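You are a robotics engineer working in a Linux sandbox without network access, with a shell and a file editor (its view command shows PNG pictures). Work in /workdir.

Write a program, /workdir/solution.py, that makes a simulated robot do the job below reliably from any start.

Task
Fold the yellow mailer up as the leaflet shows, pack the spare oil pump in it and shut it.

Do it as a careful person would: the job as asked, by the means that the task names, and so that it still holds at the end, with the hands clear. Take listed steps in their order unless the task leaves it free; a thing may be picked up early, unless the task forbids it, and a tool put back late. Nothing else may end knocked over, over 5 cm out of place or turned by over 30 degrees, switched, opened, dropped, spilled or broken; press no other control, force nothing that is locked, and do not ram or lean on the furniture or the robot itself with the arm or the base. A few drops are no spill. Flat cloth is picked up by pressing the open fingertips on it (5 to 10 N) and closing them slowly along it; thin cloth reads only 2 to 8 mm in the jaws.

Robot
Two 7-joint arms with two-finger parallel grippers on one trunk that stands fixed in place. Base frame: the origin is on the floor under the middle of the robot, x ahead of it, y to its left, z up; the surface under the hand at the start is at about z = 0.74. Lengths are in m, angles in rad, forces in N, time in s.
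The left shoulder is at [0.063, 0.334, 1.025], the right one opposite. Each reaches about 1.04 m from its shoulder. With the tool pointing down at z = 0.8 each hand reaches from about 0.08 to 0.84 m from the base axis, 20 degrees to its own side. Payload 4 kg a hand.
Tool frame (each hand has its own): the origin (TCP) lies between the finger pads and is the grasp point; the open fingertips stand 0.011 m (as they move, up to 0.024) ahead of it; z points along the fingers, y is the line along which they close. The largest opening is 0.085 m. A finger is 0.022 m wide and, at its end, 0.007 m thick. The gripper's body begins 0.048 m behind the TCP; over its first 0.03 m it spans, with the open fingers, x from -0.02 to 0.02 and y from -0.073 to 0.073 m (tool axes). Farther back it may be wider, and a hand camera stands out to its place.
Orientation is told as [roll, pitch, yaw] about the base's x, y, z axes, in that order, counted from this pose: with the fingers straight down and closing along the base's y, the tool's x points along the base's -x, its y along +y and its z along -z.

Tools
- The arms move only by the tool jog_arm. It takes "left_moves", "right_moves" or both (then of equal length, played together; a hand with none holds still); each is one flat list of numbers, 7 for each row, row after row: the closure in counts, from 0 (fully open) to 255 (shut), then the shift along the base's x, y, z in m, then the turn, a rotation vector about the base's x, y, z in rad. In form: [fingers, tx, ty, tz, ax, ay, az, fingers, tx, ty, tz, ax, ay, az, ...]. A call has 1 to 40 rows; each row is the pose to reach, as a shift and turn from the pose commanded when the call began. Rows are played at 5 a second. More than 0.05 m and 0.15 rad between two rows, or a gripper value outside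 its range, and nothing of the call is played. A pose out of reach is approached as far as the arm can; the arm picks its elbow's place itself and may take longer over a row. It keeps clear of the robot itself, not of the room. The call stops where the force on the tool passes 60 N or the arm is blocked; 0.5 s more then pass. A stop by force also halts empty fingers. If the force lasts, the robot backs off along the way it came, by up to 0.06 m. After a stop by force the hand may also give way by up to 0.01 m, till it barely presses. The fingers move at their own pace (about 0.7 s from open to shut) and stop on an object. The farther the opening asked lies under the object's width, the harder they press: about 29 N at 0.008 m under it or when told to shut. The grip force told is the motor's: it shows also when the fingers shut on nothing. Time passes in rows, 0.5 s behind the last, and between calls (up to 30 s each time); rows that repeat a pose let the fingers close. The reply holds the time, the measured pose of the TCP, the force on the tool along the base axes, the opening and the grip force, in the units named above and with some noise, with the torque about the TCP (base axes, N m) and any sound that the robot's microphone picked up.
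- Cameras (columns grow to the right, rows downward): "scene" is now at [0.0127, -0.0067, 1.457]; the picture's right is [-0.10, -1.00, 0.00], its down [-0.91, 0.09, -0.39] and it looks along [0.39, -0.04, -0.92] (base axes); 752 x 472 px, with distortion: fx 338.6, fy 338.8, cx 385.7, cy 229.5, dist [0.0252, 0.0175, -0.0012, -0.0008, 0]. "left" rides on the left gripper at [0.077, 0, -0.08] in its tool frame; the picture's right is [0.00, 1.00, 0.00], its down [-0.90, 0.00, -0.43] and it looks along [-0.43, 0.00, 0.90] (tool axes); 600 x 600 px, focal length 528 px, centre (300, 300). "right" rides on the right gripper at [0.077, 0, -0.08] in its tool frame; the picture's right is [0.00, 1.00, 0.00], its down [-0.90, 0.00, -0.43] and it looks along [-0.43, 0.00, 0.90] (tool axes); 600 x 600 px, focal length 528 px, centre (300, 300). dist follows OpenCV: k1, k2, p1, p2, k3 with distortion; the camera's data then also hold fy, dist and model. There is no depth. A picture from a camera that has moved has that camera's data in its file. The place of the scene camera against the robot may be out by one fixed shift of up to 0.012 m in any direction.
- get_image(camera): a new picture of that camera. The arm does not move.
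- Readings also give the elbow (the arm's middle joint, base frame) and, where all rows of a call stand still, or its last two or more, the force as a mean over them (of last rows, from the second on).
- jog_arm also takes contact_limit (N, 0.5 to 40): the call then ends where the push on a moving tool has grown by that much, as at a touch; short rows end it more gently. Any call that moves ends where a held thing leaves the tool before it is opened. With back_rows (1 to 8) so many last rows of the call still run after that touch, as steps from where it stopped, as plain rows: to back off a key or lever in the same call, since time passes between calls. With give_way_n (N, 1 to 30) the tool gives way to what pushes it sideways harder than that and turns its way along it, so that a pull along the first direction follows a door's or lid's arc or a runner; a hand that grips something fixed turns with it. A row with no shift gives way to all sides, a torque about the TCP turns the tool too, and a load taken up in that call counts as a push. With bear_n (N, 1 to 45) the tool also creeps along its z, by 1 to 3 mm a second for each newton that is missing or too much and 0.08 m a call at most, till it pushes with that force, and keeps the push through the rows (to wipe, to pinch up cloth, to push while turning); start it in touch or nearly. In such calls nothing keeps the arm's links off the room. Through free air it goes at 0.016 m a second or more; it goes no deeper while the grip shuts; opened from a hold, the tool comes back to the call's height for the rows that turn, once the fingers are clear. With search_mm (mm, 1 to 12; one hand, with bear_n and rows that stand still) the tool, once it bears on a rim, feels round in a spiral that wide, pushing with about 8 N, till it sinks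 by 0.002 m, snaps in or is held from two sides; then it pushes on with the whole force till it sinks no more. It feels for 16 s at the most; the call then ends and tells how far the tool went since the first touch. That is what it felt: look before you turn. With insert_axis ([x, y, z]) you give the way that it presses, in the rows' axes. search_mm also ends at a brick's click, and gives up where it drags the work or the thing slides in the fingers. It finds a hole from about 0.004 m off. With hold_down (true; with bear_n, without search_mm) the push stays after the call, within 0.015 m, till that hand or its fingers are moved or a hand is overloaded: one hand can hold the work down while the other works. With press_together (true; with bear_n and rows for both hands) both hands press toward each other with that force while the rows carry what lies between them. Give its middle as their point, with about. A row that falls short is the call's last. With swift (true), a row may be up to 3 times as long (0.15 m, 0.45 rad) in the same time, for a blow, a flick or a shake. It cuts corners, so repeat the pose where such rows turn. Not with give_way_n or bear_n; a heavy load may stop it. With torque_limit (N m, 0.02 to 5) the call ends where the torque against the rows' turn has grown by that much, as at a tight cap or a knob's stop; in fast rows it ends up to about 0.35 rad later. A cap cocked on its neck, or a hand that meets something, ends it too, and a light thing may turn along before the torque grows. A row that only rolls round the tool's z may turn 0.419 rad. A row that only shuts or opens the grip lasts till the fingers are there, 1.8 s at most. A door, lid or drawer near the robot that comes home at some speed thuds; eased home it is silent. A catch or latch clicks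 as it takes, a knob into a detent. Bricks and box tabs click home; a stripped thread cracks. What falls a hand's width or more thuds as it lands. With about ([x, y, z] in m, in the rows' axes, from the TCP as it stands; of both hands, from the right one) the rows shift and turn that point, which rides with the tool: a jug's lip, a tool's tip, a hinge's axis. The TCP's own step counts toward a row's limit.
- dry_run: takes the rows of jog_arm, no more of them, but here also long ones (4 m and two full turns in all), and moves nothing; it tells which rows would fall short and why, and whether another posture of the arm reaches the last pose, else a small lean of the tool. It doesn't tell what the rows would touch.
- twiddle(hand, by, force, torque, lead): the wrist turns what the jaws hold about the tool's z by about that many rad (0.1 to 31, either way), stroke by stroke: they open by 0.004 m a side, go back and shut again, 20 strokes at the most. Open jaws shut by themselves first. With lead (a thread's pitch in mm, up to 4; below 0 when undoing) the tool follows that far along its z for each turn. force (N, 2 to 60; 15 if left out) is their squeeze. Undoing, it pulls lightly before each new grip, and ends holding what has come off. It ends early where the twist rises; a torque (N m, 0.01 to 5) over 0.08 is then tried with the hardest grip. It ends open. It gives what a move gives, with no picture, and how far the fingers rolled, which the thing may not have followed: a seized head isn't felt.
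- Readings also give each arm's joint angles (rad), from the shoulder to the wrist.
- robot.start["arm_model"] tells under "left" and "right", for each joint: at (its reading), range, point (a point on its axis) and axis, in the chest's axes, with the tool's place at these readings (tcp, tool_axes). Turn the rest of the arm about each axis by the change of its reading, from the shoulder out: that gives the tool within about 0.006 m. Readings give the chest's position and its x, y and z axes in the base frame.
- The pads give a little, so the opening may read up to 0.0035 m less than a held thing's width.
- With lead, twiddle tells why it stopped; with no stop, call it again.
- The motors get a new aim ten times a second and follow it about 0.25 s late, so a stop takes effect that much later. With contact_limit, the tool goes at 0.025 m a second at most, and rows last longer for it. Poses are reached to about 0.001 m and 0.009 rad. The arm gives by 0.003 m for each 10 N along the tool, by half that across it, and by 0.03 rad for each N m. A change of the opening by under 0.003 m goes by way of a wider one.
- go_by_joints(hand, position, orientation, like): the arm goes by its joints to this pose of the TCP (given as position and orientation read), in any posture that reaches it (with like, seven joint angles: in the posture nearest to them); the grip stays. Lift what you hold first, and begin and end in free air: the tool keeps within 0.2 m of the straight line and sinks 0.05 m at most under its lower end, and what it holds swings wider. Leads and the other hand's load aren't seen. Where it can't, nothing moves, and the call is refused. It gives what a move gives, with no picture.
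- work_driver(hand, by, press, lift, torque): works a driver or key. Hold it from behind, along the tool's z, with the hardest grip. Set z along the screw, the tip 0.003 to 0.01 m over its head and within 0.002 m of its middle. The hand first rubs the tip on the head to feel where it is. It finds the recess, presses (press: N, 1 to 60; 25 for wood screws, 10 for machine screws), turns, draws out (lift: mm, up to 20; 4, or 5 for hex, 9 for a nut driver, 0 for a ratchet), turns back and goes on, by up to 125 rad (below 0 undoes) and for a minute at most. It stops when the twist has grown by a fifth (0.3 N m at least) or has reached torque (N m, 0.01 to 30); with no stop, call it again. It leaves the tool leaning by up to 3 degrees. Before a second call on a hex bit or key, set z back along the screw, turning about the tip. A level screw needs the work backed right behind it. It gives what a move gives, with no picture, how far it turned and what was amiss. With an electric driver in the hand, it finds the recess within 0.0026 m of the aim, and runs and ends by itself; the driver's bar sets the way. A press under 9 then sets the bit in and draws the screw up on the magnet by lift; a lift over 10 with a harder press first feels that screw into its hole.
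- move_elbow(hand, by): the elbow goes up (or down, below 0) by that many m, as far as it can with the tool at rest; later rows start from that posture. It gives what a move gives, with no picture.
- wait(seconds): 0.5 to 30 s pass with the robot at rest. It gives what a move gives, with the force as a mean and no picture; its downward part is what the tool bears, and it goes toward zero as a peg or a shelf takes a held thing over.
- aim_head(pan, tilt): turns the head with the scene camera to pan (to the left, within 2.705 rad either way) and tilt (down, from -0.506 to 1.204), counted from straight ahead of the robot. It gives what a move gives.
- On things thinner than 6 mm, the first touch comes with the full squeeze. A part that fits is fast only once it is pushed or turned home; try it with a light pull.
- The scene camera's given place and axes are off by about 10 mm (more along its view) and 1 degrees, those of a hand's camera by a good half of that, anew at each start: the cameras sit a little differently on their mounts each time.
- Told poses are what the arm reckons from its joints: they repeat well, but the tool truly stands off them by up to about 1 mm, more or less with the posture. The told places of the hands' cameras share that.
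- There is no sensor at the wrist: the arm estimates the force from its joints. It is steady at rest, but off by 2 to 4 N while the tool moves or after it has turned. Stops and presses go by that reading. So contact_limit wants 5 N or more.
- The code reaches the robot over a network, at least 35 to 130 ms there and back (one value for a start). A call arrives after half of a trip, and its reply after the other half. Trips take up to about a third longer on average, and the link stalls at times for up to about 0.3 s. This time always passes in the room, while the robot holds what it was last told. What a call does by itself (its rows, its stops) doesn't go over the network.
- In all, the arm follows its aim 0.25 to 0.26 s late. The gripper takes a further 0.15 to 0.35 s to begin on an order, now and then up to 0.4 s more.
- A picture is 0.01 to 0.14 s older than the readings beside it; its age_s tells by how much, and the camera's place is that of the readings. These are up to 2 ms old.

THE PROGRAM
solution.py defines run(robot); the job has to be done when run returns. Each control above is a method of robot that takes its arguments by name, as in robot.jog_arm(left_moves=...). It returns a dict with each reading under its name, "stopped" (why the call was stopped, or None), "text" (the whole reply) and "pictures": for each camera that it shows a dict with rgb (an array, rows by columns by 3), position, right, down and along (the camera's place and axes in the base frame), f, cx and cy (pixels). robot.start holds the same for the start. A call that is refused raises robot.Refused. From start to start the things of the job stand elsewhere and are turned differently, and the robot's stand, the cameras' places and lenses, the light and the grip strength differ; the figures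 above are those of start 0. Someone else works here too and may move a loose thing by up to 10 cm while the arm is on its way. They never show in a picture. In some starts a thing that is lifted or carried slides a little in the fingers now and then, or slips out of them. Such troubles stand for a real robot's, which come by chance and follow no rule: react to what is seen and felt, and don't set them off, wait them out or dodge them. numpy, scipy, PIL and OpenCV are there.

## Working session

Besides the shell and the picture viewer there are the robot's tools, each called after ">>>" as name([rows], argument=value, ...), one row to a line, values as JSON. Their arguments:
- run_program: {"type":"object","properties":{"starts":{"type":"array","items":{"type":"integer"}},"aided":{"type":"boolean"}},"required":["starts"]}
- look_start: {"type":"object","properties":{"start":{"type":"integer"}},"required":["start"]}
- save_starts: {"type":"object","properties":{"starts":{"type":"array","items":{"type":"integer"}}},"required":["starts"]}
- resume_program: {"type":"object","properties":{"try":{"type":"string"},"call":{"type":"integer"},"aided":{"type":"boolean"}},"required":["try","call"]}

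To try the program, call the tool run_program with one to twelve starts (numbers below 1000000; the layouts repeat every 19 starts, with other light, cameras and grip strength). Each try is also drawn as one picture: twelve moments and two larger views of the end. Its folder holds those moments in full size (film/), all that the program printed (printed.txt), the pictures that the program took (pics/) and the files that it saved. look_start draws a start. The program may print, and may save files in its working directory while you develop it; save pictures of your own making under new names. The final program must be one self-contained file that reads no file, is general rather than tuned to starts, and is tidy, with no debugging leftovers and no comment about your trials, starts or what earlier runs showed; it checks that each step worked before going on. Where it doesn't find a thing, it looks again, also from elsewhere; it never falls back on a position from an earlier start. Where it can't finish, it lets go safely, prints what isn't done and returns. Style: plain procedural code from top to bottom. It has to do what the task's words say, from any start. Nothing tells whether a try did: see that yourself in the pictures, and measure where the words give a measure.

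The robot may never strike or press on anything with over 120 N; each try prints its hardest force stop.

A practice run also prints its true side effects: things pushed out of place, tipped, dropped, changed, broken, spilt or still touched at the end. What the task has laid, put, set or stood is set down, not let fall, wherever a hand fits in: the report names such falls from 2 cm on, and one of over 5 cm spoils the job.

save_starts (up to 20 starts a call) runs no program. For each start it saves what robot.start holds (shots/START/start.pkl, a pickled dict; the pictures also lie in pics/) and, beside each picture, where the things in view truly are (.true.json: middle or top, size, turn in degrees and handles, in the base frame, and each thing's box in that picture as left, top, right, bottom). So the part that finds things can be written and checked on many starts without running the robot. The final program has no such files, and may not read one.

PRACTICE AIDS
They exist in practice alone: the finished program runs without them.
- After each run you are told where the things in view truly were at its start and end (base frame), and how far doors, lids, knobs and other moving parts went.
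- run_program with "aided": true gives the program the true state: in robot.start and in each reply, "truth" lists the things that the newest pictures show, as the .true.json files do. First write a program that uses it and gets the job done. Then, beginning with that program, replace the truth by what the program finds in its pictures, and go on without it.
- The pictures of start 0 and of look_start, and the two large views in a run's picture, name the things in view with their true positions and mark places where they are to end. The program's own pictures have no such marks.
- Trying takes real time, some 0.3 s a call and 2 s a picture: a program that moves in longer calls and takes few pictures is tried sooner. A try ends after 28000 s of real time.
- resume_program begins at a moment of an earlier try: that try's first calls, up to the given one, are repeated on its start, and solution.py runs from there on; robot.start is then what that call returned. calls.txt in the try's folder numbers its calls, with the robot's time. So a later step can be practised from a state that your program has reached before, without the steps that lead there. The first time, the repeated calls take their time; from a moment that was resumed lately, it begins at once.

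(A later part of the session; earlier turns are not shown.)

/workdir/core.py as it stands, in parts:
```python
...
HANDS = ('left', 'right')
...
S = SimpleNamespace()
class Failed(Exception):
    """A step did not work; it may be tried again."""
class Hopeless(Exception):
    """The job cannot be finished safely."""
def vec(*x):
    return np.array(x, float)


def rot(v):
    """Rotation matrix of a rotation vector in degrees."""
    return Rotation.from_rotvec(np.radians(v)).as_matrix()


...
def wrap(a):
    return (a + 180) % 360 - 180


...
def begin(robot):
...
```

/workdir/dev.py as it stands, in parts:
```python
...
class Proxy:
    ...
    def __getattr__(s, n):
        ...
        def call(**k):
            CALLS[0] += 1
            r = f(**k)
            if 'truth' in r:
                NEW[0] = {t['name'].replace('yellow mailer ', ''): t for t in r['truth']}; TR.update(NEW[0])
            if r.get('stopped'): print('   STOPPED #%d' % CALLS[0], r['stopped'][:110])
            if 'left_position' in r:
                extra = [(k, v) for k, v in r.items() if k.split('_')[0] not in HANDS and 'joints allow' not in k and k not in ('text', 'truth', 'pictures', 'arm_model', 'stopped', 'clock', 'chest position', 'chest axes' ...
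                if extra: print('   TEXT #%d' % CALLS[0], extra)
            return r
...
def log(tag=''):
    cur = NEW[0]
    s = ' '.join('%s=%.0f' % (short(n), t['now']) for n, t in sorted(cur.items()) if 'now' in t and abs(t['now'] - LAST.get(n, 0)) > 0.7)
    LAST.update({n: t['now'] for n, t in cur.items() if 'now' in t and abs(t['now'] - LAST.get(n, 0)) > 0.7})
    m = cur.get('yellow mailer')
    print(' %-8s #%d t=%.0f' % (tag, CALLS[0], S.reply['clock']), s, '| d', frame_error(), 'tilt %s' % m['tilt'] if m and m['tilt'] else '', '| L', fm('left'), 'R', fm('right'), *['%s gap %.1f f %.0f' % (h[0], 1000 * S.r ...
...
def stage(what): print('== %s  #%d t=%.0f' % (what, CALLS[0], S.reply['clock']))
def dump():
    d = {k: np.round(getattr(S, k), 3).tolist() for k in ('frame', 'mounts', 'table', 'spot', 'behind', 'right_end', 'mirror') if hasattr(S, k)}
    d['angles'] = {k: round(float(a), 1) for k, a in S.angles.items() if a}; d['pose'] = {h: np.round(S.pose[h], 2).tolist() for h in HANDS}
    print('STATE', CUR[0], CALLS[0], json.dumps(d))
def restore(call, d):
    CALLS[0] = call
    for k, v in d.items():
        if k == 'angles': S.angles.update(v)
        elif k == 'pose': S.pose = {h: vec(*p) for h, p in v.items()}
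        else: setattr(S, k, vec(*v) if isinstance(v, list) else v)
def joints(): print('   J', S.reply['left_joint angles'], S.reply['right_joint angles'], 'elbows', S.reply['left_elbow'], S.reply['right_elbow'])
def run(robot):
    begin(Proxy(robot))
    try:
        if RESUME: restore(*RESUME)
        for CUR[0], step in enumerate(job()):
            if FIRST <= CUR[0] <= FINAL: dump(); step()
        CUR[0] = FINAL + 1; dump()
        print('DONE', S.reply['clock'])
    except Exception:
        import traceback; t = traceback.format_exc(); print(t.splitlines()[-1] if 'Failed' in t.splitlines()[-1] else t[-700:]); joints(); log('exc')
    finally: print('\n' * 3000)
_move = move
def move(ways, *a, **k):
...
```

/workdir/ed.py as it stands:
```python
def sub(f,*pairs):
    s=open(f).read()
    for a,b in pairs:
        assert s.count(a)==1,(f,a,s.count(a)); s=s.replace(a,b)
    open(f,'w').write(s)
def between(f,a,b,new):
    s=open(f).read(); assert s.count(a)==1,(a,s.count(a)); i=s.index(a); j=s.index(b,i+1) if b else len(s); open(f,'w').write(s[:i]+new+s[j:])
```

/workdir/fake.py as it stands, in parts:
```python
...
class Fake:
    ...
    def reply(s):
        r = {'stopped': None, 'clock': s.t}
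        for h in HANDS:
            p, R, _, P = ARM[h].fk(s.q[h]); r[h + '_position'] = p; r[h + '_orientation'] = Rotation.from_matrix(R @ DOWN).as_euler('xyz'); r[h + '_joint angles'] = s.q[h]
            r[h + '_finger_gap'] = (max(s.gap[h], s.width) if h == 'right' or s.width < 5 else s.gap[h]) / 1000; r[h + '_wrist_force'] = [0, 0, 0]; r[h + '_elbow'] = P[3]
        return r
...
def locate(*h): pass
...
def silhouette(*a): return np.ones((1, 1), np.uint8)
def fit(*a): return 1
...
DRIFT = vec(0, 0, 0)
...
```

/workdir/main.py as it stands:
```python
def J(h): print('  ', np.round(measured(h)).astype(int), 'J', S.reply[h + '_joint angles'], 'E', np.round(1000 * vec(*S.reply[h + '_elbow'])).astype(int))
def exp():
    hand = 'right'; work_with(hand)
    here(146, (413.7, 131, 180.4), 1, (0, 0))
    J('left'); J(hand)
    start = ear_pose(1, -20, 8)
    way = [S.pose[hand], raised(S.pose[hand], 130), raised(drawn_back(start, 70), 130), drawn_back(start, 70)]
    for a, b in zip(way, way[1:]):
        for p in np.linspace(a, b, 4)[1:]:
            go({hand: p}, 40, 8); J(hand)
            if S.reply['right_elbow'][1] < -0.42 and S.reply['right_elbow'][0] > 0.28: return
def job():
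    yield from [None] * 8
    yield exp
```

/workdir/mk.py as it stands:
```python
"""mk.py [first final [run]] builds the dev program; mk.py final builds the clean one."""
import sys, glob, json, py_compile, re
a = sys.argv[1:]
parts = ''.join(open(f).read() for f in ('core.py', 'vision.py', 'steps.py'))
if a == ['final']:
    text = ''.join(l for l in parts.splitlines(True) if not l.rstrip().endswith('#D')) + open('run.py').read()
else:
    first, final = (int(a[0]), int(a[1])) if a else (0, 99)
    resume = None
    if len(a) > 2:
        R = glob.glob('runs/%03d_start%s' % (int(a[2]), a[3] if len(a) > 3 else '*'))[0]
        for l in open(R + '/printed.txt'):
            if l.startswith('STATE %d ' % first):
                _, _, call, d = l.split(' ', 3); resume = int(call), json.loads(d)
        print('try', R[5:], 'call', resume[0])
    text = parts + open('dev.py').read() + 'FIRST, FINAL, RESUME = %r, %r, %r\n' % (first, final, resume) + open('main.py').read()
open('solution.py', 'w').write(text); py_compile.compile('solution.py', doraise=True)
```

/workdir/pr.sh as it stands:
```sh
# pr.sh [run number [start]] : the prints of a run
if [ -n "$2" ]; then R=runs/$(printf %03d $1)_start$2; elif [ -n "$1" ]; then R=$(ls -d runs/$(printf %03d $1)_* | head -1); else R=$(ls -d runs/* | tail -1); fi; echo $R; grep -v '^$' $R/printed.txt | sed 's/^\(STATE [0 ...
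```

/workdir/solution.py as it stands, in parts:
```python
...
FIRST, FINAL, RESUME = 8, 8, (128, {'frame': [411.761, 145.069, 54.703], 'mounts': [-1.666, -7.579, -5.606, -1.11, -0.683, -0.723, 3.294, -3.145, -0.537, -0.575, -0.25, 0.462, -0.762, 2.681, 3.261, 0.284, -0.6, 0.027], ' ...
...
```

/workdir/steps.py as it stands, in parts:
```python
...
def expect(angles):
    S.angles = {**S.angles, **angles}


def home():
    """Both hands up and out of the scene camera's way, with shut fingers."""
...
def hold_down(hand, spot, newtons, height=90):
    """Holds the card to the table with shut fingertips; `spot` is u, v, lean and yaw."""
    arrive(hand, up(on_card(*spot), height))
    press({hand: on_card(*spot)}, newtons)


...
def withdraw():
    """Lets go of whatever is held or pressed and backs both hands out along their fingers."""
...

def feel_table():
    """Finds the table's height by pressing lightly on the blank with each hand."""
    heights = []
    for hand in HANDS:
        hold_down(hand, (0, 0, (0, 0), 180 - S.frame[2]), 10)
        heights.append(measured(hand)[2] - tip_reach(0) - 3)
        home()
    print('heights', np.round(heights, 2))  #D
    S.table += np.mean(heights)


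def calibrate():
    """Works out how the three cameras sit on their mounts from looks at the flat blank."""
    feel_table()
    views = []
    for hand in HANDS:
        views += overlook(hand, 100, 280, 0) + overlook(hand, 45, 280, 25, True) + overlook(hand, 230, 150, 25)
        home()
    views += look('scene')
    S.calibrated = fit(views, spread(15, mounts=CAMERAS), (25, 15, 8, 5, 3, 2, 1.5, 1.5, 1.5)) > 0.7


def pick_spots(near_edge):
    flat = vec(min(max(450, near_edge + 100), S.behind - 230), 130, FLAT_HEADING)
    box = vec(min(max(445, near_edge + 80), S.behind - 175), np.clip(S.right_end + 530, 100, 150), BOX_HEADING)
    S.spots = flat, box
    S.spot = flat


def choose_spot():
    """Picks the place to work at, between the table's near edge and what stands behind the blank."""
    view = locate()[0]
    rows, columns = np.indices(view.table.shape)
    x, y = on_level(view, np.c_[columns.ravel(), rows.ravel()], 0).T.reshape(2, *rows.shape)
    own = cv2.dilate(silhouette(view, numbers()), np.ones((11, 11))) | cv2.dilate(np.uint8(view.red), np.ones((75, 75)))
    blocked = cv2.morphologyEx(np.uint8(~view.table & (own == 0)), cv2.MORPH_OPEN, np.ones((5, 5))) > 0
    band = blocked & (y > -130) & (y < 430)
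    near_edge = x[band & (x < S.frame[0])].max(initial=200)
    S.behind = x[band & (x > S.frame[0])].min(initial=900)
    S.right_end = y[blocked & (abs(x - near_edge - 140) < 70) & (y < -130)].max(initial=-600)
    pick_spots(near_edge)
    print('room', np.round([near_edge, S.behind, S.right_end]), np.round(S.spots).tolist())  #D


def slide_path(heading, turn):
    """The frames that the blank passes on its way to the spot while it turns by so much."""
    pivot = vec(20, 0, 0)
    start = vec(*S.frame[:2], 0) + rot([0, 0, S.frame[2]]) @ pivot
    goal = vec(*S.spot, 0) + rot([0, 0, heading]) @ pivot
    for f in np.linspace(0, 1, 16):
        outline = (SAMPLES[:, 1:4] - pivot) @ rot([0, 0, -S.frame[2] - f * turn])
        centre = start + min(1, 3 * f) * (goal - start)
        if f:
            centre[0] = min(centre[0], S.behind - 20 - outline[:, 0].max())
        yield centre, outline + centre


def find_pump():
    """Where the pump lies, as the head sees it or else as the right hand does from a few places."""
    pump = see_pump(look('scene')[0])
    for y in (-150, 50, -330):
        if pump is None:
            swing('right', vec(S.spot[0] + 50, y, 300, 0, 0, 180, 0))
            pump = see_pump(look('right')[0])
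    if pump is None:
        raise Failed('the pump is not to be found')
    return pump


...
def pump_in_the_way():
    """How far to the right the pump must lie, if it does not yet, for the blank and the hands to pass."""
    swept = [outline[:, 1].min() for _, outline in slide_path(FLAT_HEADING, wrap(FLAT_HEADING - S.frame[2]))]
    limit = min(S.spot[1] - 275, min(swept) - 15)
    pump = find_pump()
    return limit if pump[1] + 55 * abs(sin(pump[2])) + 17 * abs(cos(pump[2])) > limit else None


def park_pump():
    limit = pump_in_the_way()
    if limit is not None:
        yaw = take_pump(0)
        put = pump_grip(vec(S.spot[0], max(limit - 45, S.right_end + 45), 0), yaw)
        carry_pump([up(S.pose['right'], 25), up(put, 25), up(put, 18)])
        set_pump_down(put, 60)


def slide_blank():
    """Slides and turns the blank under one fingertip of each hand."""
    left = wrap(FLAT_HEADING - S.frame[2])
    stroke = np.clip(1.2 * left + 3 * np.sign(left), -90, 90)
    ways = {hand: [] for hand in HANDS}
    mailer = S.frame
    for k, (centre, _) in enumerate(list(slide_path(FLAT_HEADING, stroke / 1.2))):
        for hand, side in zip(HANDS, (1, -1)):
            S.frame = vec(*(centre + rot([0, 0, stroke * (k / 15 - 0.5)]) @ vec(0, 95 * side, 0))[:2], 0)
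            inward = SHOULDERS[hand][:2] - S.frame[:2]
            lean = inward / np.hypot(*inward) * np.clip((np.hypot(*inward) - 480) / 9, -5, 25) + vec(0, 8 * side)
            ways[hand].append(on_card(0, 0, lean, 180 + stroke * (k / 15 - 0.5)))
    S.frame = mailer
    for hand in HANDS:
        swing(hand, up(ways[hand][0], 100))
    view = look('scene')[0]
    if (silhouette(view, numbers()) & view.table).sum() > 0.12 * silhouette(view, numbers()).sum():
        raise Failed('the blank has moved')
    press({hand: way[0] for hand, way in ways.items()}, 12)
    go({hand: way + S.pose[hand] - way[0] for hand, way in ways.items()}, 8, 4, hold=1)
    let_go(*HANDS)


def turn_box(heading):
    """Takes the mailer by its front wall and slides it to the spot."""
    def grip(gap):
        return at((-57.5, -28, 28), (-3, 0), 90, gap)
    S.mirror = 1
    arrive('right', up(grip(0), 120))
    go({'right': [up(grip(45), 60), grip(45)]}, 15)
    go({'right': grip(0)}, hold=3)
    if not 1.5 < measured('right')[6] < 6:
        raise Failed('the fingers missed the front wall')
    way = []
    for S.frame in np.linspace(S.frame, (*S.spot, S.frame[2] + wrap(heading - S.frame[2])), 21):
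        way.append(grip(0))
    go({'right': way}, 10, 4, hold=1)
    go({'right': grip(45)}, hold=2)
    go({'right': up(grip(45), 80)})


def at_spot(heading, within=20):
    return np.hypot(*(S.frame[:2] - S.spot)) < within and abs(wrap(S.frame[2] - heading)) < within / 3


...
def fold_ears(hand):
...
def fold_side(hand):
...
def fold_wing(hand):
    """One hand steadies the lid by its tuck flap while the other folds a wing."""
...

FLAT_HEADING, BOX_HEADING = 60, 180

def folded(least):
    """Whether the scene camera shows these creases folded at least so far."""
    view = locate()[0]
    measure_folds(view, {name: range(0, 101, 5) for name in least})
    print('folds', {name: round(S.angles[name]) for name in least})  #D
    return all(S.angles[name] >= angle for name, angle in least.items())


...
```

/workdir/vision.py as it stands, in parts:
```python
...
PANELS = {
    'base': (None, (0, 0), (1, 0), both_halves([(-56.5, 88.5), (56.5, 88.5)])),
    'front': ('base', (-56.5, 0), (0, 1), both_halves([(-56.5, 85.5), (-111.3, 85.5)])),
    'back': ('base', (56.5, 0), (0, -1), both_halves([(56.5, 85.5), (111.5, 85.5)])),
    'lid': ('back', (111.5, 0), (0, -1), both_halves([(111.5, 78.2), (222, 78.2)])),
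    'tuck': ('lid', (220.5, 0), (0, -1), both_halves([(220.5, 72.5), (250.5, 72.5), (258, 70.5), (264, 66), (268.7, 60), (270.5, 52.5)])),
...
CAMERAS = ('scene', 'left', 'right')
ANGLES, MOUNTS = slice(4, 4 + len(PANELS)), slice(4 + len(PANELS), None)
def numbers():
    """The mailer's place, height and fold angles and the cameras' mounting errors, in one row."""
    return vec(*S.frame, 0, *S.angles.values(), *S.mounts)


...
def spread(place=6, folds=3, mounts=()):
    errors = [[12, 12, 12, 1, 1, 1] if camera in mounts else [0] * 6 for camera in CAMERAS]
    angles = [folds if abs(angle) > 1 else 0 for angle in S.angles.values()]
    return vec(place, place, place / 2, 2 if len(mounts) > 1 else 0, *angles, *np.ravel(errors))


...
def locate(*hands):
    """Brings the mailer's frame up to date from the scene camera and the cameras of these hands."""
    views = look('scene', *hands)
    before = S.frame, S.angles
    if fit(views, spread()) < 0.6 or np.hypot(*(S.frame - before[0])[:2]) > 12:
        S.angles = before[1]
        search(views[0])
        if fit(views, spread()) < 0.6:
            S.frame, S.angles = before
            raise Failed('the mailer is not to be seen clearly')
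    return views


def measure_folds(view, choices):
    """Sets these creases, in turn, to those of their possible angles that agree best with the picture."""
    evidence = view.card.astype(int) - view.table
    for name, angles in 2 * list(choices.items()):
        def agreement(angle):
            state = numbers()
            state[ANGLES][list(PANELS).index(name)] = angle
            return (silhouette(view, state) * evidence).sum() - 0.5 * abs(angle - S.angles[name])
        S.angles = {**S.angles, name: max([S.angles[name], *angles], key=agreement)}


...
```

```bash
cd /workdir && cat fake.py arm.py; ls; ls start0/pics runs | head -80
```

```text
"""Offline arms: reach, joint limits, clearance from the room. fake.py [layouts...]"""
import sys, arm as AR, model as M, functools, collections
for f in ('core.py', 'vision.py', 'steps.py'): exec(''.join(l for l in open(f) if not l.rstrip().endswith('#D')))
from scipy.optimize import minimize_scalar
# blank, pump, near edge, right end, leaflet foot at y=-100 and y=300
LAY = {0: ((459,181,358),(448,-183,137),325,-454,751,810), 1: ((426,239,281),(368,-30,-62),271,-354,722,742), 2: ((432,157,350),(466,-146,-38),322,-403,744,808),
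 3: ((568,110,98),(460,-139,-106),317,-352,812,813), 4: ((610,159,65),(545,-43,34),372,-355,875,851), 5: ((438,119,12),(431,-166,-113),321,-454,770,781),
 6: ((491,228,263),(417,-182,114),270,-404,760,761), 7: ((469,135,274),(557,-181,-138),278,-505,747,776), 8: ((498,207,98),(492,-207,56),270,-402,740,760),
 9: ((408,146,36),(353,-83,8),225,-455,648,676), 10: ((446,205,331),(573,-71,-14),274,-502,704,771), 11: ((475,185,28),(549,-187,76),277,-503,763,771),
 12: ((512,-84,25),(448,-282,107),323,-504,795,808), 13: ((471,185,59),(503,-13,-94),270,-401,740,738), 14: ((456,363,26),(485,-76,118),276,-355,770,766),
 15: ((502,141,303),(402,-50,71),275,-406,759,725), 16: ((501,317,212),(628,-62,169),326,-357,801,797), 17: ((515,211,330),(535,-96,-139),324,-403,793,771), 18: ((402,63,38),(415,-179,158),225,-454,626,673)}
ARM = {h: AR.Arm(h) for h in HANDS}
@functools.lru_cache(None)
def hp(g): return np.vstack([P[::5] for P in M.hand(g).values()])
def seg(a, b, n): return np.linspace(a, b, n)
class Fake:
    class Refused(Exception): pass
    def __init__(s, k):
        import pickle
        s.L = LAY[k]; st = pickle.load(open(f'shots/{k}/start.pkl', 'rb')); s.q = {h: vec(*st[h + '_joint angles']) for h in HANDS}
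        s.gap = dict.fromkeys(HANDS, 85.); s.cmd = {h: ARM[h].fk(s.q[h])[:2] for h in HANDS}; s.worst = collections.defaultdict(dict); s.stage = ''; s.width = 3; s.t = 0; s.start = s.reply(); s.start['arm_model'] = AR.AM; s.body = {}
    def reply(s):
        r = {'stopped': None, 'clock': s.t}
        for h in HANDS:
            p, R, _, P = ARM[h].fk(s.q[h]); r[h + '_position'] = p; r[h + '_orientation'] = Rotation.from_matrix(R @ DOWN).as_euler('xyz'); r[h + '_joint angles'] = s.q[h]
            r[h + '_finger_gap'] = (max(s.gap[h], s.width) if h == 'right' or s.width < 5 else s.gap[h]) / 1000; r[h + '_wrist_force'] = [0, 0, 0]; r[h + '_elbow'] = P[3]
        return r
    def rec(s, key, v):
        w = s.worst[s.stage]
        if key not in w or v < w[key][0]:
            f = sys._getframe(); 
            while f.f_code.co_name in ('rec', 'check', 'jog_arm', 'go_by_joints', 'move', 'go', 'swing', 'arrive', 'press'): f = f.f_back
            w[key] = (v, f.f_code.co_name)
    def check(s, h):
        a = ARM[h]; q = s.q[h]; p, R, _, P = a.fk(q); P = P * 1000; _, _, near, right, f0, f1 = s.L
        pts = np.r_[seg(P[1], P[3], 8), seg(P[3], P[5], 7), seg(P[5], P[6], 4)]; rad = np.r_[[70] * 6, 85, 85, 85, 85, [62] * 5, 62, 55, 45, 40]
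        s.body[h] = pts, rad
        H = hp(round(s.gap[h] / 10) * 10) @ R.T + 1000 * p; pts = np.r_[pts, H]; rad = np.r_[rad, np.zeros(len(H))]
        t = h[0].upper()
        s.rec(t + ' cab', (np.hypot(np.maximum(near + 200 - pts[:, 0], 0), np.maximum(pts[:, 1] - right + 75, 0)) - rad).min())
        s.rec(t + ' wall', min((right + 1230 - pts[:, 1] - rad).min(), (near + 690 - pts[:, 0] - rad).min()))
        x = pts[:, 0] - f0 - (f1 - f0) * (pts[:, 1] + 100) / 400; z = pts[:, 2] - 740; al = np.clip(x * .515 + z * .857, 0, 294)
        s.rec(t + ' leaf', (np.sqrt((x - .515 * al) ** 2 + (z - .857 * al) ** 2 + np.maximum(abs(pts[:, 1] - right - 600) - 215, 0) ** 2) - rad).min())
        d = np.linalg.norm(1000 * p - 309.5 * R[:, 2] - P[1])
        s.rec(t + ' far', 733 - np.linalg.norm(P[5] - P[1])); s.rec(t + ' j4', np.degrees(2.53 - q[3])); s.rec(t + ' j6', np.degrees(2.04 - abs(q[5]))); s.rec(t + ' j1357', np.degrees(3.05 - abs(q[::2]).max())); s.rec(t + ' elbz', P[3][2] - 1025)
        if len(s.body) == 2:
            (A, ra), (B, rb) = s.body.values(); s.rec('arms', (np.linalg.norm(A[:, None] - B[None], axis=2) - ra[:, None] - rb[None]).min())
    def jog_arm(s, left_moves=None, right_moves=None, **o):
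        rows = {h: np.reshape(m, (-1, 7)) for h, m in zip(HANDS, (left_moves, right_moves)) if m}; base = dict(s.cmd)
        for k in range(len(next(iter(rows.values())))):
            s.t += .2
            for h, r in rows.items():
                p, R = base[h][0] + r[k, 1:4], AR.rv(r[k, 4:]) @ base[h][1]; p0, R0 = s.cmd[h]; w = Rotation.from_matrix(R @ R0.T).as_rotvec()
                assert np.linalg.norm(p - p0) < .05 and np.linalg.norm(w) < .15
                a = ARM[h]; d = np.linalg.norm(p - .3095 * R[:, 2] - a.P[1])
                if d > .731: s.rec(h[0].upper() + ' far', 733 - 1000 * d)
                else:
                    for f in (.33, .67, 1): s.q[h] = a.ik(s.q[h], p0 + f * (p - p0), AR.rv(f * w) @ R0, it=3 if f < 1 else 8)
                s.cmd[h] = p, R; s.gap[h] = np.interp(-r[k, 0], [-255, -240, -230, -200, -150, -100, -50, 0], [0, 5.5, 8.4, 18.5, 35.3, 52.3, 68.4, 85.2]); s.check(h)
        s.t += .6; return s.reply()
    def go_by_joints(s, hand, position, orientation, like):
        a = ARM[hand]; p, R = vec(*position), Rotation.from_euler('xyz', orientation).as_matrix() @ DOWN; like = vec(*like); W = p - .3095 * R[:, 2] - a.P[1]; d = np.linalg.norm(W)
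        if d > .731: s.rec(hand[0].upper() + ' far', 733 - 1000 * d); raise s.Refused()
        q = a.ik(like, p, R, it=20)
        q0 = s.q[hand]
        for f in np.linspace(0, 1, 9)[1:]: s.q[hand] = q0 + f * (q - q0); s.check(hand)
        s.cmd[hand] = p, R; s.t += 3; return s.reply()
    def wait(s, seconds): s.t += seconds; return s.reply()
    def aim_head(s, **k): return s.reply()
def exact(W, R):
    d = np.linalg.norm(W); q4 = np.arccos(np.clip((d * d - .42 ** 2 - .314 ** 2) / (2 * .42 * .314), -1, 1)); q2 = np.arccos(W[2] / d) - np.arctan2(.314 * np.sin(q4), .42 + .314 * np.cos(q4)); q1 = np.arctan2(W[1], W[0])
    e = Rotation.from_matrix(Rotation.from_euler('ZY', [q1, q2 + q4]).as_matrix().T @ R @ np.diag([-1, -1, 1])).as_euler('ZYZ')
    return vec(q1, q2, 0, q4, *e)
def locate(*h): pass
def press(touches, newtons): go({hand: [up(pose, 30), up(pose, 6), up(pose, -2)] for hand, pose in touches.items()})
def look(*c): return [SimpleNamespace(table=np.zeros((1, 1), bool))]
def silhouette(*a): return np.ones((1, 1), np.uint8)
def fit(*a): return 1
def search(v): pass
def find_pump(): return S.pump.copy()
def see_pump(v): return S.pump.copy()
def feel_table(*a): pass
def simulate(k):
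    r = Fake(k); begin(r); blank, pump, near, right, f0, f1 = LAY[k]; S.frame = vec(*blank); S.pump = vec(*pump)
    S.behind = min(f0 + (f1 - f0) * (y + 100) / 400 for y in (right + 390, right + 810)); S.right_end = right; S.spot = pick_spot(near)
    def do(name, f, *a): r.stage = name; f(*a); home()
    do('find', find_blank); r.width = 34; lim = pump_in_the_way(); do('park', park_pump); r.width = 3
    if lim is not None: S.pump = vec(S.spot[0], max(lim - 45, right + 45), 0)
    while not at_spot(FLAT_HEADING):
        left = wrap(FLAT_HEADING - S.frame[2]); do('slide', slide_blank); S.frame = vec(*S.spot, S.frame[2] + np.clip(left, -72, 72))
    do('calib', calibrate); S.frame = vec(*S.spot, FLAT_HEADING) + DRIFT
    do('front', fold_front_wall); do('raise', raise_back_wall); S.frame += [6, 3, 0]; do('set', set_back_wall); do('turn', turn_box, BOX_HEADING)
    for h in HANDS[::-1]: do('ears ' + h, fold_ears, h)
    for h in HANDS[::-1]: do('side ' + h, fold_side, h)
    r.width = 34; do('pack', pack_pump); r.width = 3; S.pump = S.frame + [0, 0, 90]; do('inside', pump_inside)
    for h in HANDS[::-1]: do('wing ' + h, fold_wing, h)
    do('tuck', fold_tuck); do('lid', shut_lid)
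    return {s: dict(w) for s, w in r.worst.items()}, np.round(S.spot), r.t
DRIFT = vec(0, 0, 0)
LIM = {'cab': 60, 'wall': 60, 'leaf': 35, 'far': 25, 'j4': 4, 'j6': 4, 'j1357': 15, 'elbz': 130, 'arms': 10}
if __name__ == '__main__':
    exec(open('over.py').read())
    ks = [int(a) for a in sys.argv[1:]] or range(19); out = collections.defaultdict(list)
    with multiprocessing.Pool(2) as pool:
        for k, (w, spot, t) in zip(ks, pool.map(simulate, ks)):
            for st, d in w.items():
                for key, (v, where) in d.items():
                    if v < LIM[key.split()[-1]]: out[st, key, where].append('%d:%.0f' % (k, v))
    for key, v in out.items(): print(*key, sep=' | ', end='  '); print(*v)
import pickle, numpy as np
from scipy.spatial.transform import Rotation as Rot
AM = pickle.load(open('shots/9/start.pkl', 'rb'))['arm_model']
def rv(v):
    a = np.linalg.norm(v)
    if a < 1e-12: return np.eye(3)
    x, y, z = v / a; K = np.array([[0, -z, y], [z, 0, -x], [-y, x, 0]]); return np.eye(3) + np.sin(a) * K + (1 - np.cos(a)) * K @ K
class Arm:
    def __init__(s, h):
        m = AM[h]; s.q0 = np.array(m['at']); s.P = np.array(m['point']) + [0, 0, 1.025]; s.A = np.array(m['axis']); s.A /= np.linalg.norm(s.A, axis=1)[:, None]
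        s.tcp = np.array(m['tcp']) + [0, 0, 1.025]; s.R = np.array(m['tool_axes']).T; s.lim = np.array(m['range'])[:, 1]; s.low = np.array(m['range'])[:, 0]
    def fk(s, q):
        R = np.eye(3); t = np.zeros(3); P = []; A = []
        for p, a, d in zip(s.P, s.A, q - s.q0):
            P.append(R @ p + t); A.append(R @ a); r = rv(a * d); t = t + R @ (p - r @ p); R = R @ r
        tcp = R @ s.tcp + t; P = np.array(P); A = np.array(A)
        return tcp, R @ s.R, np.r_[np.cross(A, tcp - P).T, A.T], P
    def ik(s, q, p, R, W=np.ones(7), it=6):
        for _ in range(it):
            t, r, J, _ = s.fk(q); e = np.r_[p - t, Rot.from_matrix(R @ r.T).as_rotvec()]
            if np.abs(e).max() < 1e-4: break
            Jw = J * W; q = q + W * (Jw.T @ np.linalg.solve(Jw @ Jw.T + 1e-6 * np.eye(6), e))
        return q
__pycache__
arm.py
bak
base.py
chk.py
core.py
dev.py
ed.py
fake.py
lay.py
main.py
mk.py
model.py
mont.py
over.py
pics
pr.sh
rect.py
runs
shots
sil.py
solution.py
start0
steps.py
t1.py
t2.py
t3.py
top.py
v
vision.py
vt.py
runs:
002_start5
003_start0
004_start0
005_start0
006_start0
007_start0
008_start0
009_start0
010_start0
011_start0
012_start0
013_start0
014_start0
015_start0
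016_start0
017_start0
018_start0
019_start0
020_start0
021_start0
022_start0
023_start0
024_start0
025_start0
026_start0
027_start0
028_start0
029_start0
030_start0
031_start0
032_start0
033_start0
034_start0
035_start0
036_start0
037_start0
038_start0
039_start0
040_start0
041_start0
042_start0
043_start0
044_start0
045_start0
046_start0
047_start15
047_start16
047_start4
047_start9
048_start9

start0/pics:
000_left.json
000_left.png
000_right.json
000_right.png
000_scene.json
000_scene.png
```

```bash
cd /workdir; sh pr.sh 47 4 | grep -v '^STATE' | head -150
```

```text
runs/047_start4
 fit #5 s q=0.96 [600.3 152.3 64.6] err [10.3, -6.1, 0.4]
 fit #7 l q=0.45 [602.9 163.4 64. ] err [-0.7, -8.6, 0.7]
 fit #9 ls q=0.67 [602. 164.2 64.1] err [-1.0, -9.7, 0.9]
 fit #10 s q=0.96 [602. 164.2 64.1] err [-1.1, -9.7, 0.9]
room 361.914246913332 842.8121240375812 -350.12549992917536 [471.91424691 130. ]
== move the pump aside #10 t=31
pump [536. -34. 35.] [532. -50. 214.] ([545, -43, 757], 34.0, 0)
 STOPPED #18 stopped in row 6 (right hand): the force on the tool changed by as much as was asked; the commanded pose now l
 down 0.5 #18 t=43 | d [-1.0, -9.8, 0.5] | L [4, 5, -1] R [3, 1, -1] r gap 34.0 f 34
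 end #22 t=50 | d [-1.1, -9.7, 0.9] | L [4, 6, -3] R [2, 0, 0]
 fit #24 s q=0.96 [602. 164.2 64.1] err [-1.1, -9.7, 0.9]
== slide the blank #24 t=50
 end #35 t=75 lbe=1 lfe=1 | d [-80.8, 80.6, -2.1] | L [3, 6, -1] R [4, 0, 2]
 fit #36 s q=0.05 [600.7 157.5 64.8] err [-73.1, 83.2, -2.8]
 fit #36 s q=0.95 [485.4 132.6 61.2] err [-0.9, -10.6, 0.8]
 fit #53 lllrrrs q=0.87 [493.5 126.6 61.8] err [0.5, -0.6, 0.2]
== fold the front wall #53 t=127
 fit #56 sl q=0.85 [493.9 126.9 61.8] err [-0.0, -0.5, 0.0]
 fit #63 sr q=0.86 [494.1 126.4 61.7] err [0.2, -0.9, 0.0]
 flick #65 t=146 fw=48 | d [0.8, -1.7, 0.1] | L [11, 13, 25] R [-10, 2, 5] r gap 53.6 f 7
 rest #66 t=148 fw=20 | d [0.8, -1.7, 0.1] | L [5, 13, 24] R [1, 2, 0]
 157 #68 t=157 fw=144 lfe=-18 rfe=-18 | d [0.7, -1.9, -0.0] | L [4, 12, 23] R [-9, 4, 12] r gap 53.6 f 5
 end #75 t=182 fw=87 lfe=-13 rfe=-13 | d [1.2, -2.4, -0.1] | L [5, 6, 0] R [1, 1, 1]
 fit #76 s q=0.94 [496.1 126.7 61.6] err [0.0, -1.0, 0.4]
folds {'front': 70}
== raise the back wall #76 t=182
 fit #79 sr q=0.95 [496.4 126.2 61.6] err [0.3, -0.3, 0.0]
 fit #87 sl q=0.94 [498.7 129.5 61.6] err [-1.1, -0.8, 0.1]
 flick #89 t=207 tf=54 | d [3.6, -1.8, 0.2] | L [12, 6, 3] R [-16, 4, 25] l gap 52.4 f 5
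 rest #90 t=209 tf=24 | d [3.6, -1.8, 0.2] | L [3, 5, -1] R [-5, 2, 22]
 grip #93 t=217 tf=66 | d [3.6, -1.8, 0.2] | L [8, 4, -2] R [-5, 2, 22] l gap 2.8 f 29
 pulled #100 t=240 bw=105 lid=4 tf=-6 | d [2.7, -2.3, 0.4] tilt 2 | L [10, 1, -16] R [-10, 5, 27] l gap 2.8 f 29
 end #107 t=262 bw=56 lid=1 tf=14 | d [1.3, -3.0, 0.4] | L [4, 6, -1] R [2, 1, -1]
 fit #108 s q=0.93 [501.8 130.1 61.6] err [-0.6, -0.6, 0.4]
folds {'back': 55}
== set the back wall #108 t=262
 fit #111 sr q=0.89 [500.4 129.9 61.8] err [0.2, -1.7, 0.2]
 fit #117 sr q=0.93 [502.2 131.9 61.8] err [-0.6, -2.2, 0.2]
 159 #120 t=287 bw=141 lbe=-6 rbe=-6 riw=1 rwt=-1 | d [-0.6, -2.2, 0.2] | L [10, 9, 15] R [-8, 7, 30]
 end #127 t=315 bw=87 lbe=-12 rbe=-12 | d [-1.3, -1.7, 0.2] | L [4, 6, -1] R [3, 2, 0]
 fit #128 s q=0.83 [502. 130.3 62. ] err [0.2, -1.0, -0.0]
folds {'back': 87}
== fold the right ears #128 t=315
== turn the box #128 t=315
 fit #131 sr q=0.59 [502.2 130.4 62. ] err [0.0, -0.9, -0.2]
 fit #131 sr q=0.67 [502.2 130.7 61.9] err [-0.2, -1.1, -0.1]
 TEXT #138 [('right hand out of reach, approached as far as the arm can', 'row 4 (row 4: joint 4 at its end (1 is at the shoulder); short by 0.023 m and 0.0 rad)')]
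fold the right ears: a move was stopped: right hand out of reach, approached as far as the arm can: row 4 (row 4: joint 4 at its end (1 is at the shoulder); short by 0.02
 TEXT #140 [('right hand out of reach, approached as far as the arm can', 'row 1 (row 1: joint 4 at its end (1 is at the shoulder); short by 0.003 m and 0.0 rad)')]
 TEXT #141 [('right hand out of reach, approached as far as the arm can', 'row 1 (row 1: joint 4 at its end (1 is at the shoulder); short by 0.007 m and 0.0 rad)')]
 TEXT #142 [('right hand out of reach, approached as far as the arm can', 'row 1 (row 1: joint 4 at its end (1 is at the shoulder); short by 0.011 m and 0.0 rad)')]
^^^^^^^^^^^^^^^^^^^^^^^^^^^^^^^^^^^^^^^^^^^^^^^^^^^^^^^^^^^^^^^^^^^^^^^^^^^^^^^^^^^^^^^^^^^^^^^^^^^^
 File "solution.py", line 1082, in carry_out
 home()
 ~~~~^^
 File "solution.py", line 487, in home
 go({hand: [raised(S.pose[hand], 260), opened(raised(S.pose[hand], 260), 0)] for hand in away}, 40)
 ~~^^^^^^^^^^^^^^^^^^^^^^^^^^^^^^^^^^^^^^^^^^^^^^^^^^^^^^^^^^^^^^^^^^^^^^^^^^^^^^^^^^^^^^^^^^^^^^^^
 File "solution.py", line 117, in go
 raise Failed('a move was stopped: ' + S.reply['stopped'])
<run_path>.Failed: a move was stopped: right hand out of reach, approached as far as the arm can: row 1 (row 1: joint 4 at its end (1 is at the shoulder); short by 0.011 
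 J [0.005, 0.176, 0.171, 1.723, -0.031, 1.244, 0.171] [0.785, 1.178, 0.15, 0.021, -0.192, 1.969, 0.77] elbows [0.1351, 0.3349, 1.4388] [0.339, -0.0589, 1.1849]
 exc #142 t=341 bw=80 | d [0.1, -1.3, 0.0] | L [5, -5, -1] R [2, -2, 1]
```

View /workdir/start0/pics/000_scene.png

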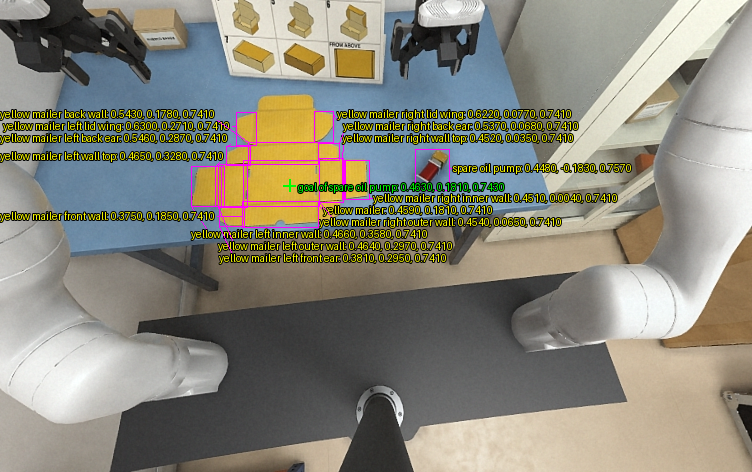

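```bash
cd /workdir && : > main.py && cat > /tmp/e1.py <<'EOF'
import sys; sys.path.insert(0,'.')
from ed import *
f='steps.py'
between(f,'def pick_spots(','def choose_spot','''def pick_spots(near_edge):
    """The mailer's frame while it is mostly flat, and once it is a box."""
    S.flat_spot = vec(min(max(450, near_edge + 100), S.behind - 230), 130, 60)
    S.box_spot = vec(min(max(445, near_edge + 80), S.behind - 175), np.clip(S.right_end + 530, 100, 150), 180)


''')
sub(f,
('''def choose_spot():
    """Picks the place to work at,''','''def survey_table():
    """Picks the places to work at,'''),
("np.round(S.spots).tolist())","np.round(S.flat_spot), np.round(S.box_spot))"),
("def slide_path(heading, turn):","def slide_path(turn):"),
("goal = vec(*S.spot, 0) + rot([0, 0, heading]) @ pivot","goal = vec(*S.flat_spot[:2], 0) + rot([0, 0, S.flat_spot[2]]) @ pivot"),
("vec(S.spot[0] + 50, y, 300","vec(S.flat_spot[0] + 50, y, 300"),
("slide_path(FLAT_HEADING, wrap(FLAT_HEADING - S.frame[2]))]","slide_path(wrap(S.flat_spot[2] - S.frame[2]))]"),
("limit = min(S.spot[1] - 275, min(swept) - 15)","limit = min(S.flat_spot[1] - 275, S.box_spot[1] - 275, min(swept) - 15)"),
("vec(S.spot[0], max(limit - 45","vec(S.flat_spot[0], max(limit - 45"),
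("left = wrap(FLAT_HEADING - S.frame[2])","left = wrap(S.flat_spot[2] - S.frame[2])"),
("slide_path(FLAT_HEADING, stroke / 1.2)","slide_path(stroke / 1.2)"),
("def turn_box(heading):","def turn_box(spot):"),
("(*S.spot, S.frame[2] + wrap(heading - S.frame[2]))","(*spot[:2], S.frame[2] + wrap(spot[2] - S.frame[2]))"),
('''def at_spot(heading, within=20):
    return np.hypot(*(S.frame[:2] - S.spot)) < within and abs(wrap(S.frame[2] - heading)) < within / 3''',
'''def lies_at(spot, within=20):
    return np.hypot(*(S.frame - spot)[:2]) < within and abs(wrap(S.frame[2] - spot[2])) < within / 3'''),
('''    feel_table()
    views = []''','''    feel_table()
    views = []'''),
("    S.calibrated = fit(views, spread(15, mounts=CAMERAS), (25, 15, 8, 5, 3, 2, 1.5, 1.5, 1.5)) > 0.7\n",
'''    before = S.frame, S.mounts
    if fit(views, spread(15, mounts=CAMERAS), (25, 15, 8, 5, 3, 2, 1.5, 1.5, 1.5)) < 0.7:
        S.frame, S.mounts = before
        raise Failed('the looks at the blank do not agree')
'''),
)
between(f,'FLAT_HEADING, BOX_HEADING = 60, 180',None,'''def folded(least, *creases):
    """Whether the scene camera shows these creases folded at least so far."""
    view = locate()[0]
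    seen = measure_folds(view, creases)
    print('folds', {name: round(seen[name]) for name in creases})  #D
    for name in creases:
        if seen[name] < least or S.angles[name] < least:
            expect({name: seen[name]})
    return all(seen[name] >= least for name in creases)


def carry_out(what, step, done=None, spot=None, tries=3):
    """Repeats a step until it is seen to have worked, first bringing the mailer back to the spot if it has strayed."""
    for _ in range(tries):
        stage(what)  #D
        try:
            if spot is not None and not lies_at(spot, 36):
                put_in_place(spot)
            step()
            went_through = True
        except Failed as trouble:
            print(f'{what}: {trouble}')
            went_through = False
            withdraw()
        home()
        log('end')  #D
        if done() if done else went_through:
            return
    raise Hopeless(f'could not {what}')


def put_in_place(spot):
    def in_place():
        locate()
        return lies_at(spot)
    if S.angles['front'] > 60:
        carry_out('turn the box', lambda: turn_box(spot), in_place)
    elif not in_place():
        carry_out('slide the blank', slide_blank, in_place, tries=6)


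def fold_pack_and_shut():
    find_blank()
    survey_table()
    carry_out('move the pump aside', park_pump, lambda: pump_in_the_way() is None)
    put_in_place(S.flat_spot)
    carry_out('line up the cameras', calibrate, None, S.flat_spot)
    carry_out('fold the front wall', fold_front_wall, lambda: folded(45, 'front'), S.flat_spot)
    carry_out('raise the back wall', raise_back_wall, lambda: folded(40, 'back'), S.flat_spot)
    carry_out('set the back wall', set_back_wall, lambda: folded(75, 'back'), S.flat_spot)
    for side in ('right', 'left'):
        carry_out(f'fold the {side} ears', lambda: fold_ears(side), lambda: folded(45, f'{side} back ear', f'{side} front ear'), S.box_spot)
    for side in ('right', 'left'):
        carry_out(f'fold the {side} side', lambda: fold_side(side), lambda: folded(75, f'{side} outer'), S.box_spot, 1)
    carry_out('pack the pump', pack_pump, pump_inside, S.box_spot)
    for side in ('right', 'left'):
        carry_out(f'fold the {side} wing', lambda: fold_wing(side), lambda: folded(60, f'{side} wing'), S.box_spot)
    carry_out('fold the tuck flap', fold_tuck, lambda: folded(55, 'tuck'), S.box_spot)
    carry_out('shut the lid', shut_lid, lambda: folded(85, 'lid'), S.box_spot, 1)
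''')
between('vision.py','def measure_folds(','def see_pump','''def measure_folds(view, creases):
    """The angles of these creases that agree best with the picture."""
    evidence = view.card.astype(int) - view.table
    state = numbers()
    for name in 2 * creases:
        k = ANGLES.start + list(PANELS).index(name)
        scores = {}
        for state[k] in [S.angles[name], *range(0, 101, 5)]:
            scores[state[k]] = (silhouette(view, state) * evidence).sum() - 0.5 * abs(state[k] - S.angles[name])
        state[k] = max(scores, key=scores.get)
    return dict(zip(PANELS, state[ANGLES]))


''')
sub('vision.py',("2 if len(mounts) > 1 else 0","0.3 if len(mounts) > 1 else 0"),("if fit(views, spread()) < 0.6 or","if fit(views, spread()) < 0.5 or"),("        if fit(views, spread()) < 0.6:","        if fit(views, spread()) < 0.5:"))
sub('dev.py',("'table', 'spot', 'behind'","'table', 'flat_spot', 'box_spot', 'behind'"),
("if extra: print","extra = [e for e in extra if 'hardest' not in e[0] and 'stops so far' not in e[0]]\n                if extra: print"))
between('dev.py','def run(robot):','_move = move','''DEPTH = [0]
def staged(f):
    def g(*a, **k):
        if DEPTH[0]: return f(*a, **k)
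        CUR[0] += 1
        if FIRST <= CUR[0] <= FINAL:
            dump(); DEPTH[0] = 1; f(*a, **k); DEPTH[0] = 0
    return g
find_blank, survey_table, carry_out, put_in_place = map(staged, (find_blank, survey_table, carry_out, put_in_place))
def run(robot):
    begin(Proxy(robot)); CUR[0] = -1; S.flat_spot = S.box_spot = vec(0, 0, 0)
    try:
        if RESUME: restore(*RESUME)
        fold_pack_and_shut()
        CUR[0] = FINAL + 1; dump()
        print('DONE', S.reply['clock'])
    except Exception:
        import traceback; t = traceback.format_exc(); print(t.splitlines()[-1] if 'Failed' in t.splitlines()[-1] or 'Hopeless' in t.splitlines()[-1] else t[-700:]); joints(); log('exc')
    finally: print('\\n' * 3000)
''')
sub('fake.py',("S.spot = pick_spot(near)","pick_spots(near)"),("vec(S.spot[0], max(lim","vec(S.flat_spot[0], max(lim"),("not at_spot(FLAT_HEADING)","not lies_at(S.flat_spot)"),
("wrap(FLAT_HEADING - S.frame[2])","wrap(S.flat_spot[2] - S.frame[2])"),("S.frame = vec(*S.spot, S.frame[2] + np","S.frame = vec(*S.flat_spot[:2], S.frame[2] + np"),("vec(*S.spot, FLAT_HEADING) + DRIFT","S.flat_spot + DRIFT"),("turn_box, BOX_HEADING","turn_box, S.box_spot"),("np.round(S.spot)","np.round(S.flat_spot)"),("def feel_table(*a): pass\n",""))
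sub('fake.py',("S.table","S.table") ) if False else None
EOF
python3 /tmp/e1.py && python3 mk.py && sed -i 's/    S.table += np.mean(heights)/    S.table += np.mean(heights)/' steps.py && cat > over.py <<'EOF'
def feel_table():
    for hand in HANDS:
        hold_down(hand, (0, 0, (0, 0), 180 - S.frame[2]), 10); home()
EOF
time python3 fake.py
```

```text
wing right | R cab | fold_wing  0:29 5:25 8:-5 15:0
wing right | R j1357 | home  0:-16 5:-16 7:-16 8:-15 9:-16 10:-16 11:-16 12:-16 15:-15 18:-16
wing left | L j4 | fold_wing  0:3 2:3 5:3 6:3 7:3 8:4 9:3 10:3 11:3 12:3 13:4 15:3 17:3 18:3
wing left | L j1357 | fold_wing  0:-9 1:-11 2:-9 3:-11 4:-8 5:-9 6:-9 7:-9 8:-9 9:-9 10:-9 11:-9 12:-9 13:-9 14:-11 15:-11 16:-11 17:-9 18:-9
side right | R far | square_ends  1:25 3:25 4:19 14:25 16:25
wing right | R j1357 | fold_wing  1:-18 2:-15 3:-18 6:-15 13:-15 14:-18 16:-18 17:-15
set | L elbz | set_back_wall  4:111
find | L j1357 | home  5:15 17:13
wing right | R cab | home  7:25 9:-2 10:22 11:23 12:51 18:-3
set | R leaf | hold_down  9:30 18:32
wing left | L wall | home  15:59
find | R cab | home  16:43
real	1m18.821s
user	2m30.619s
sys	0m0.509s
```

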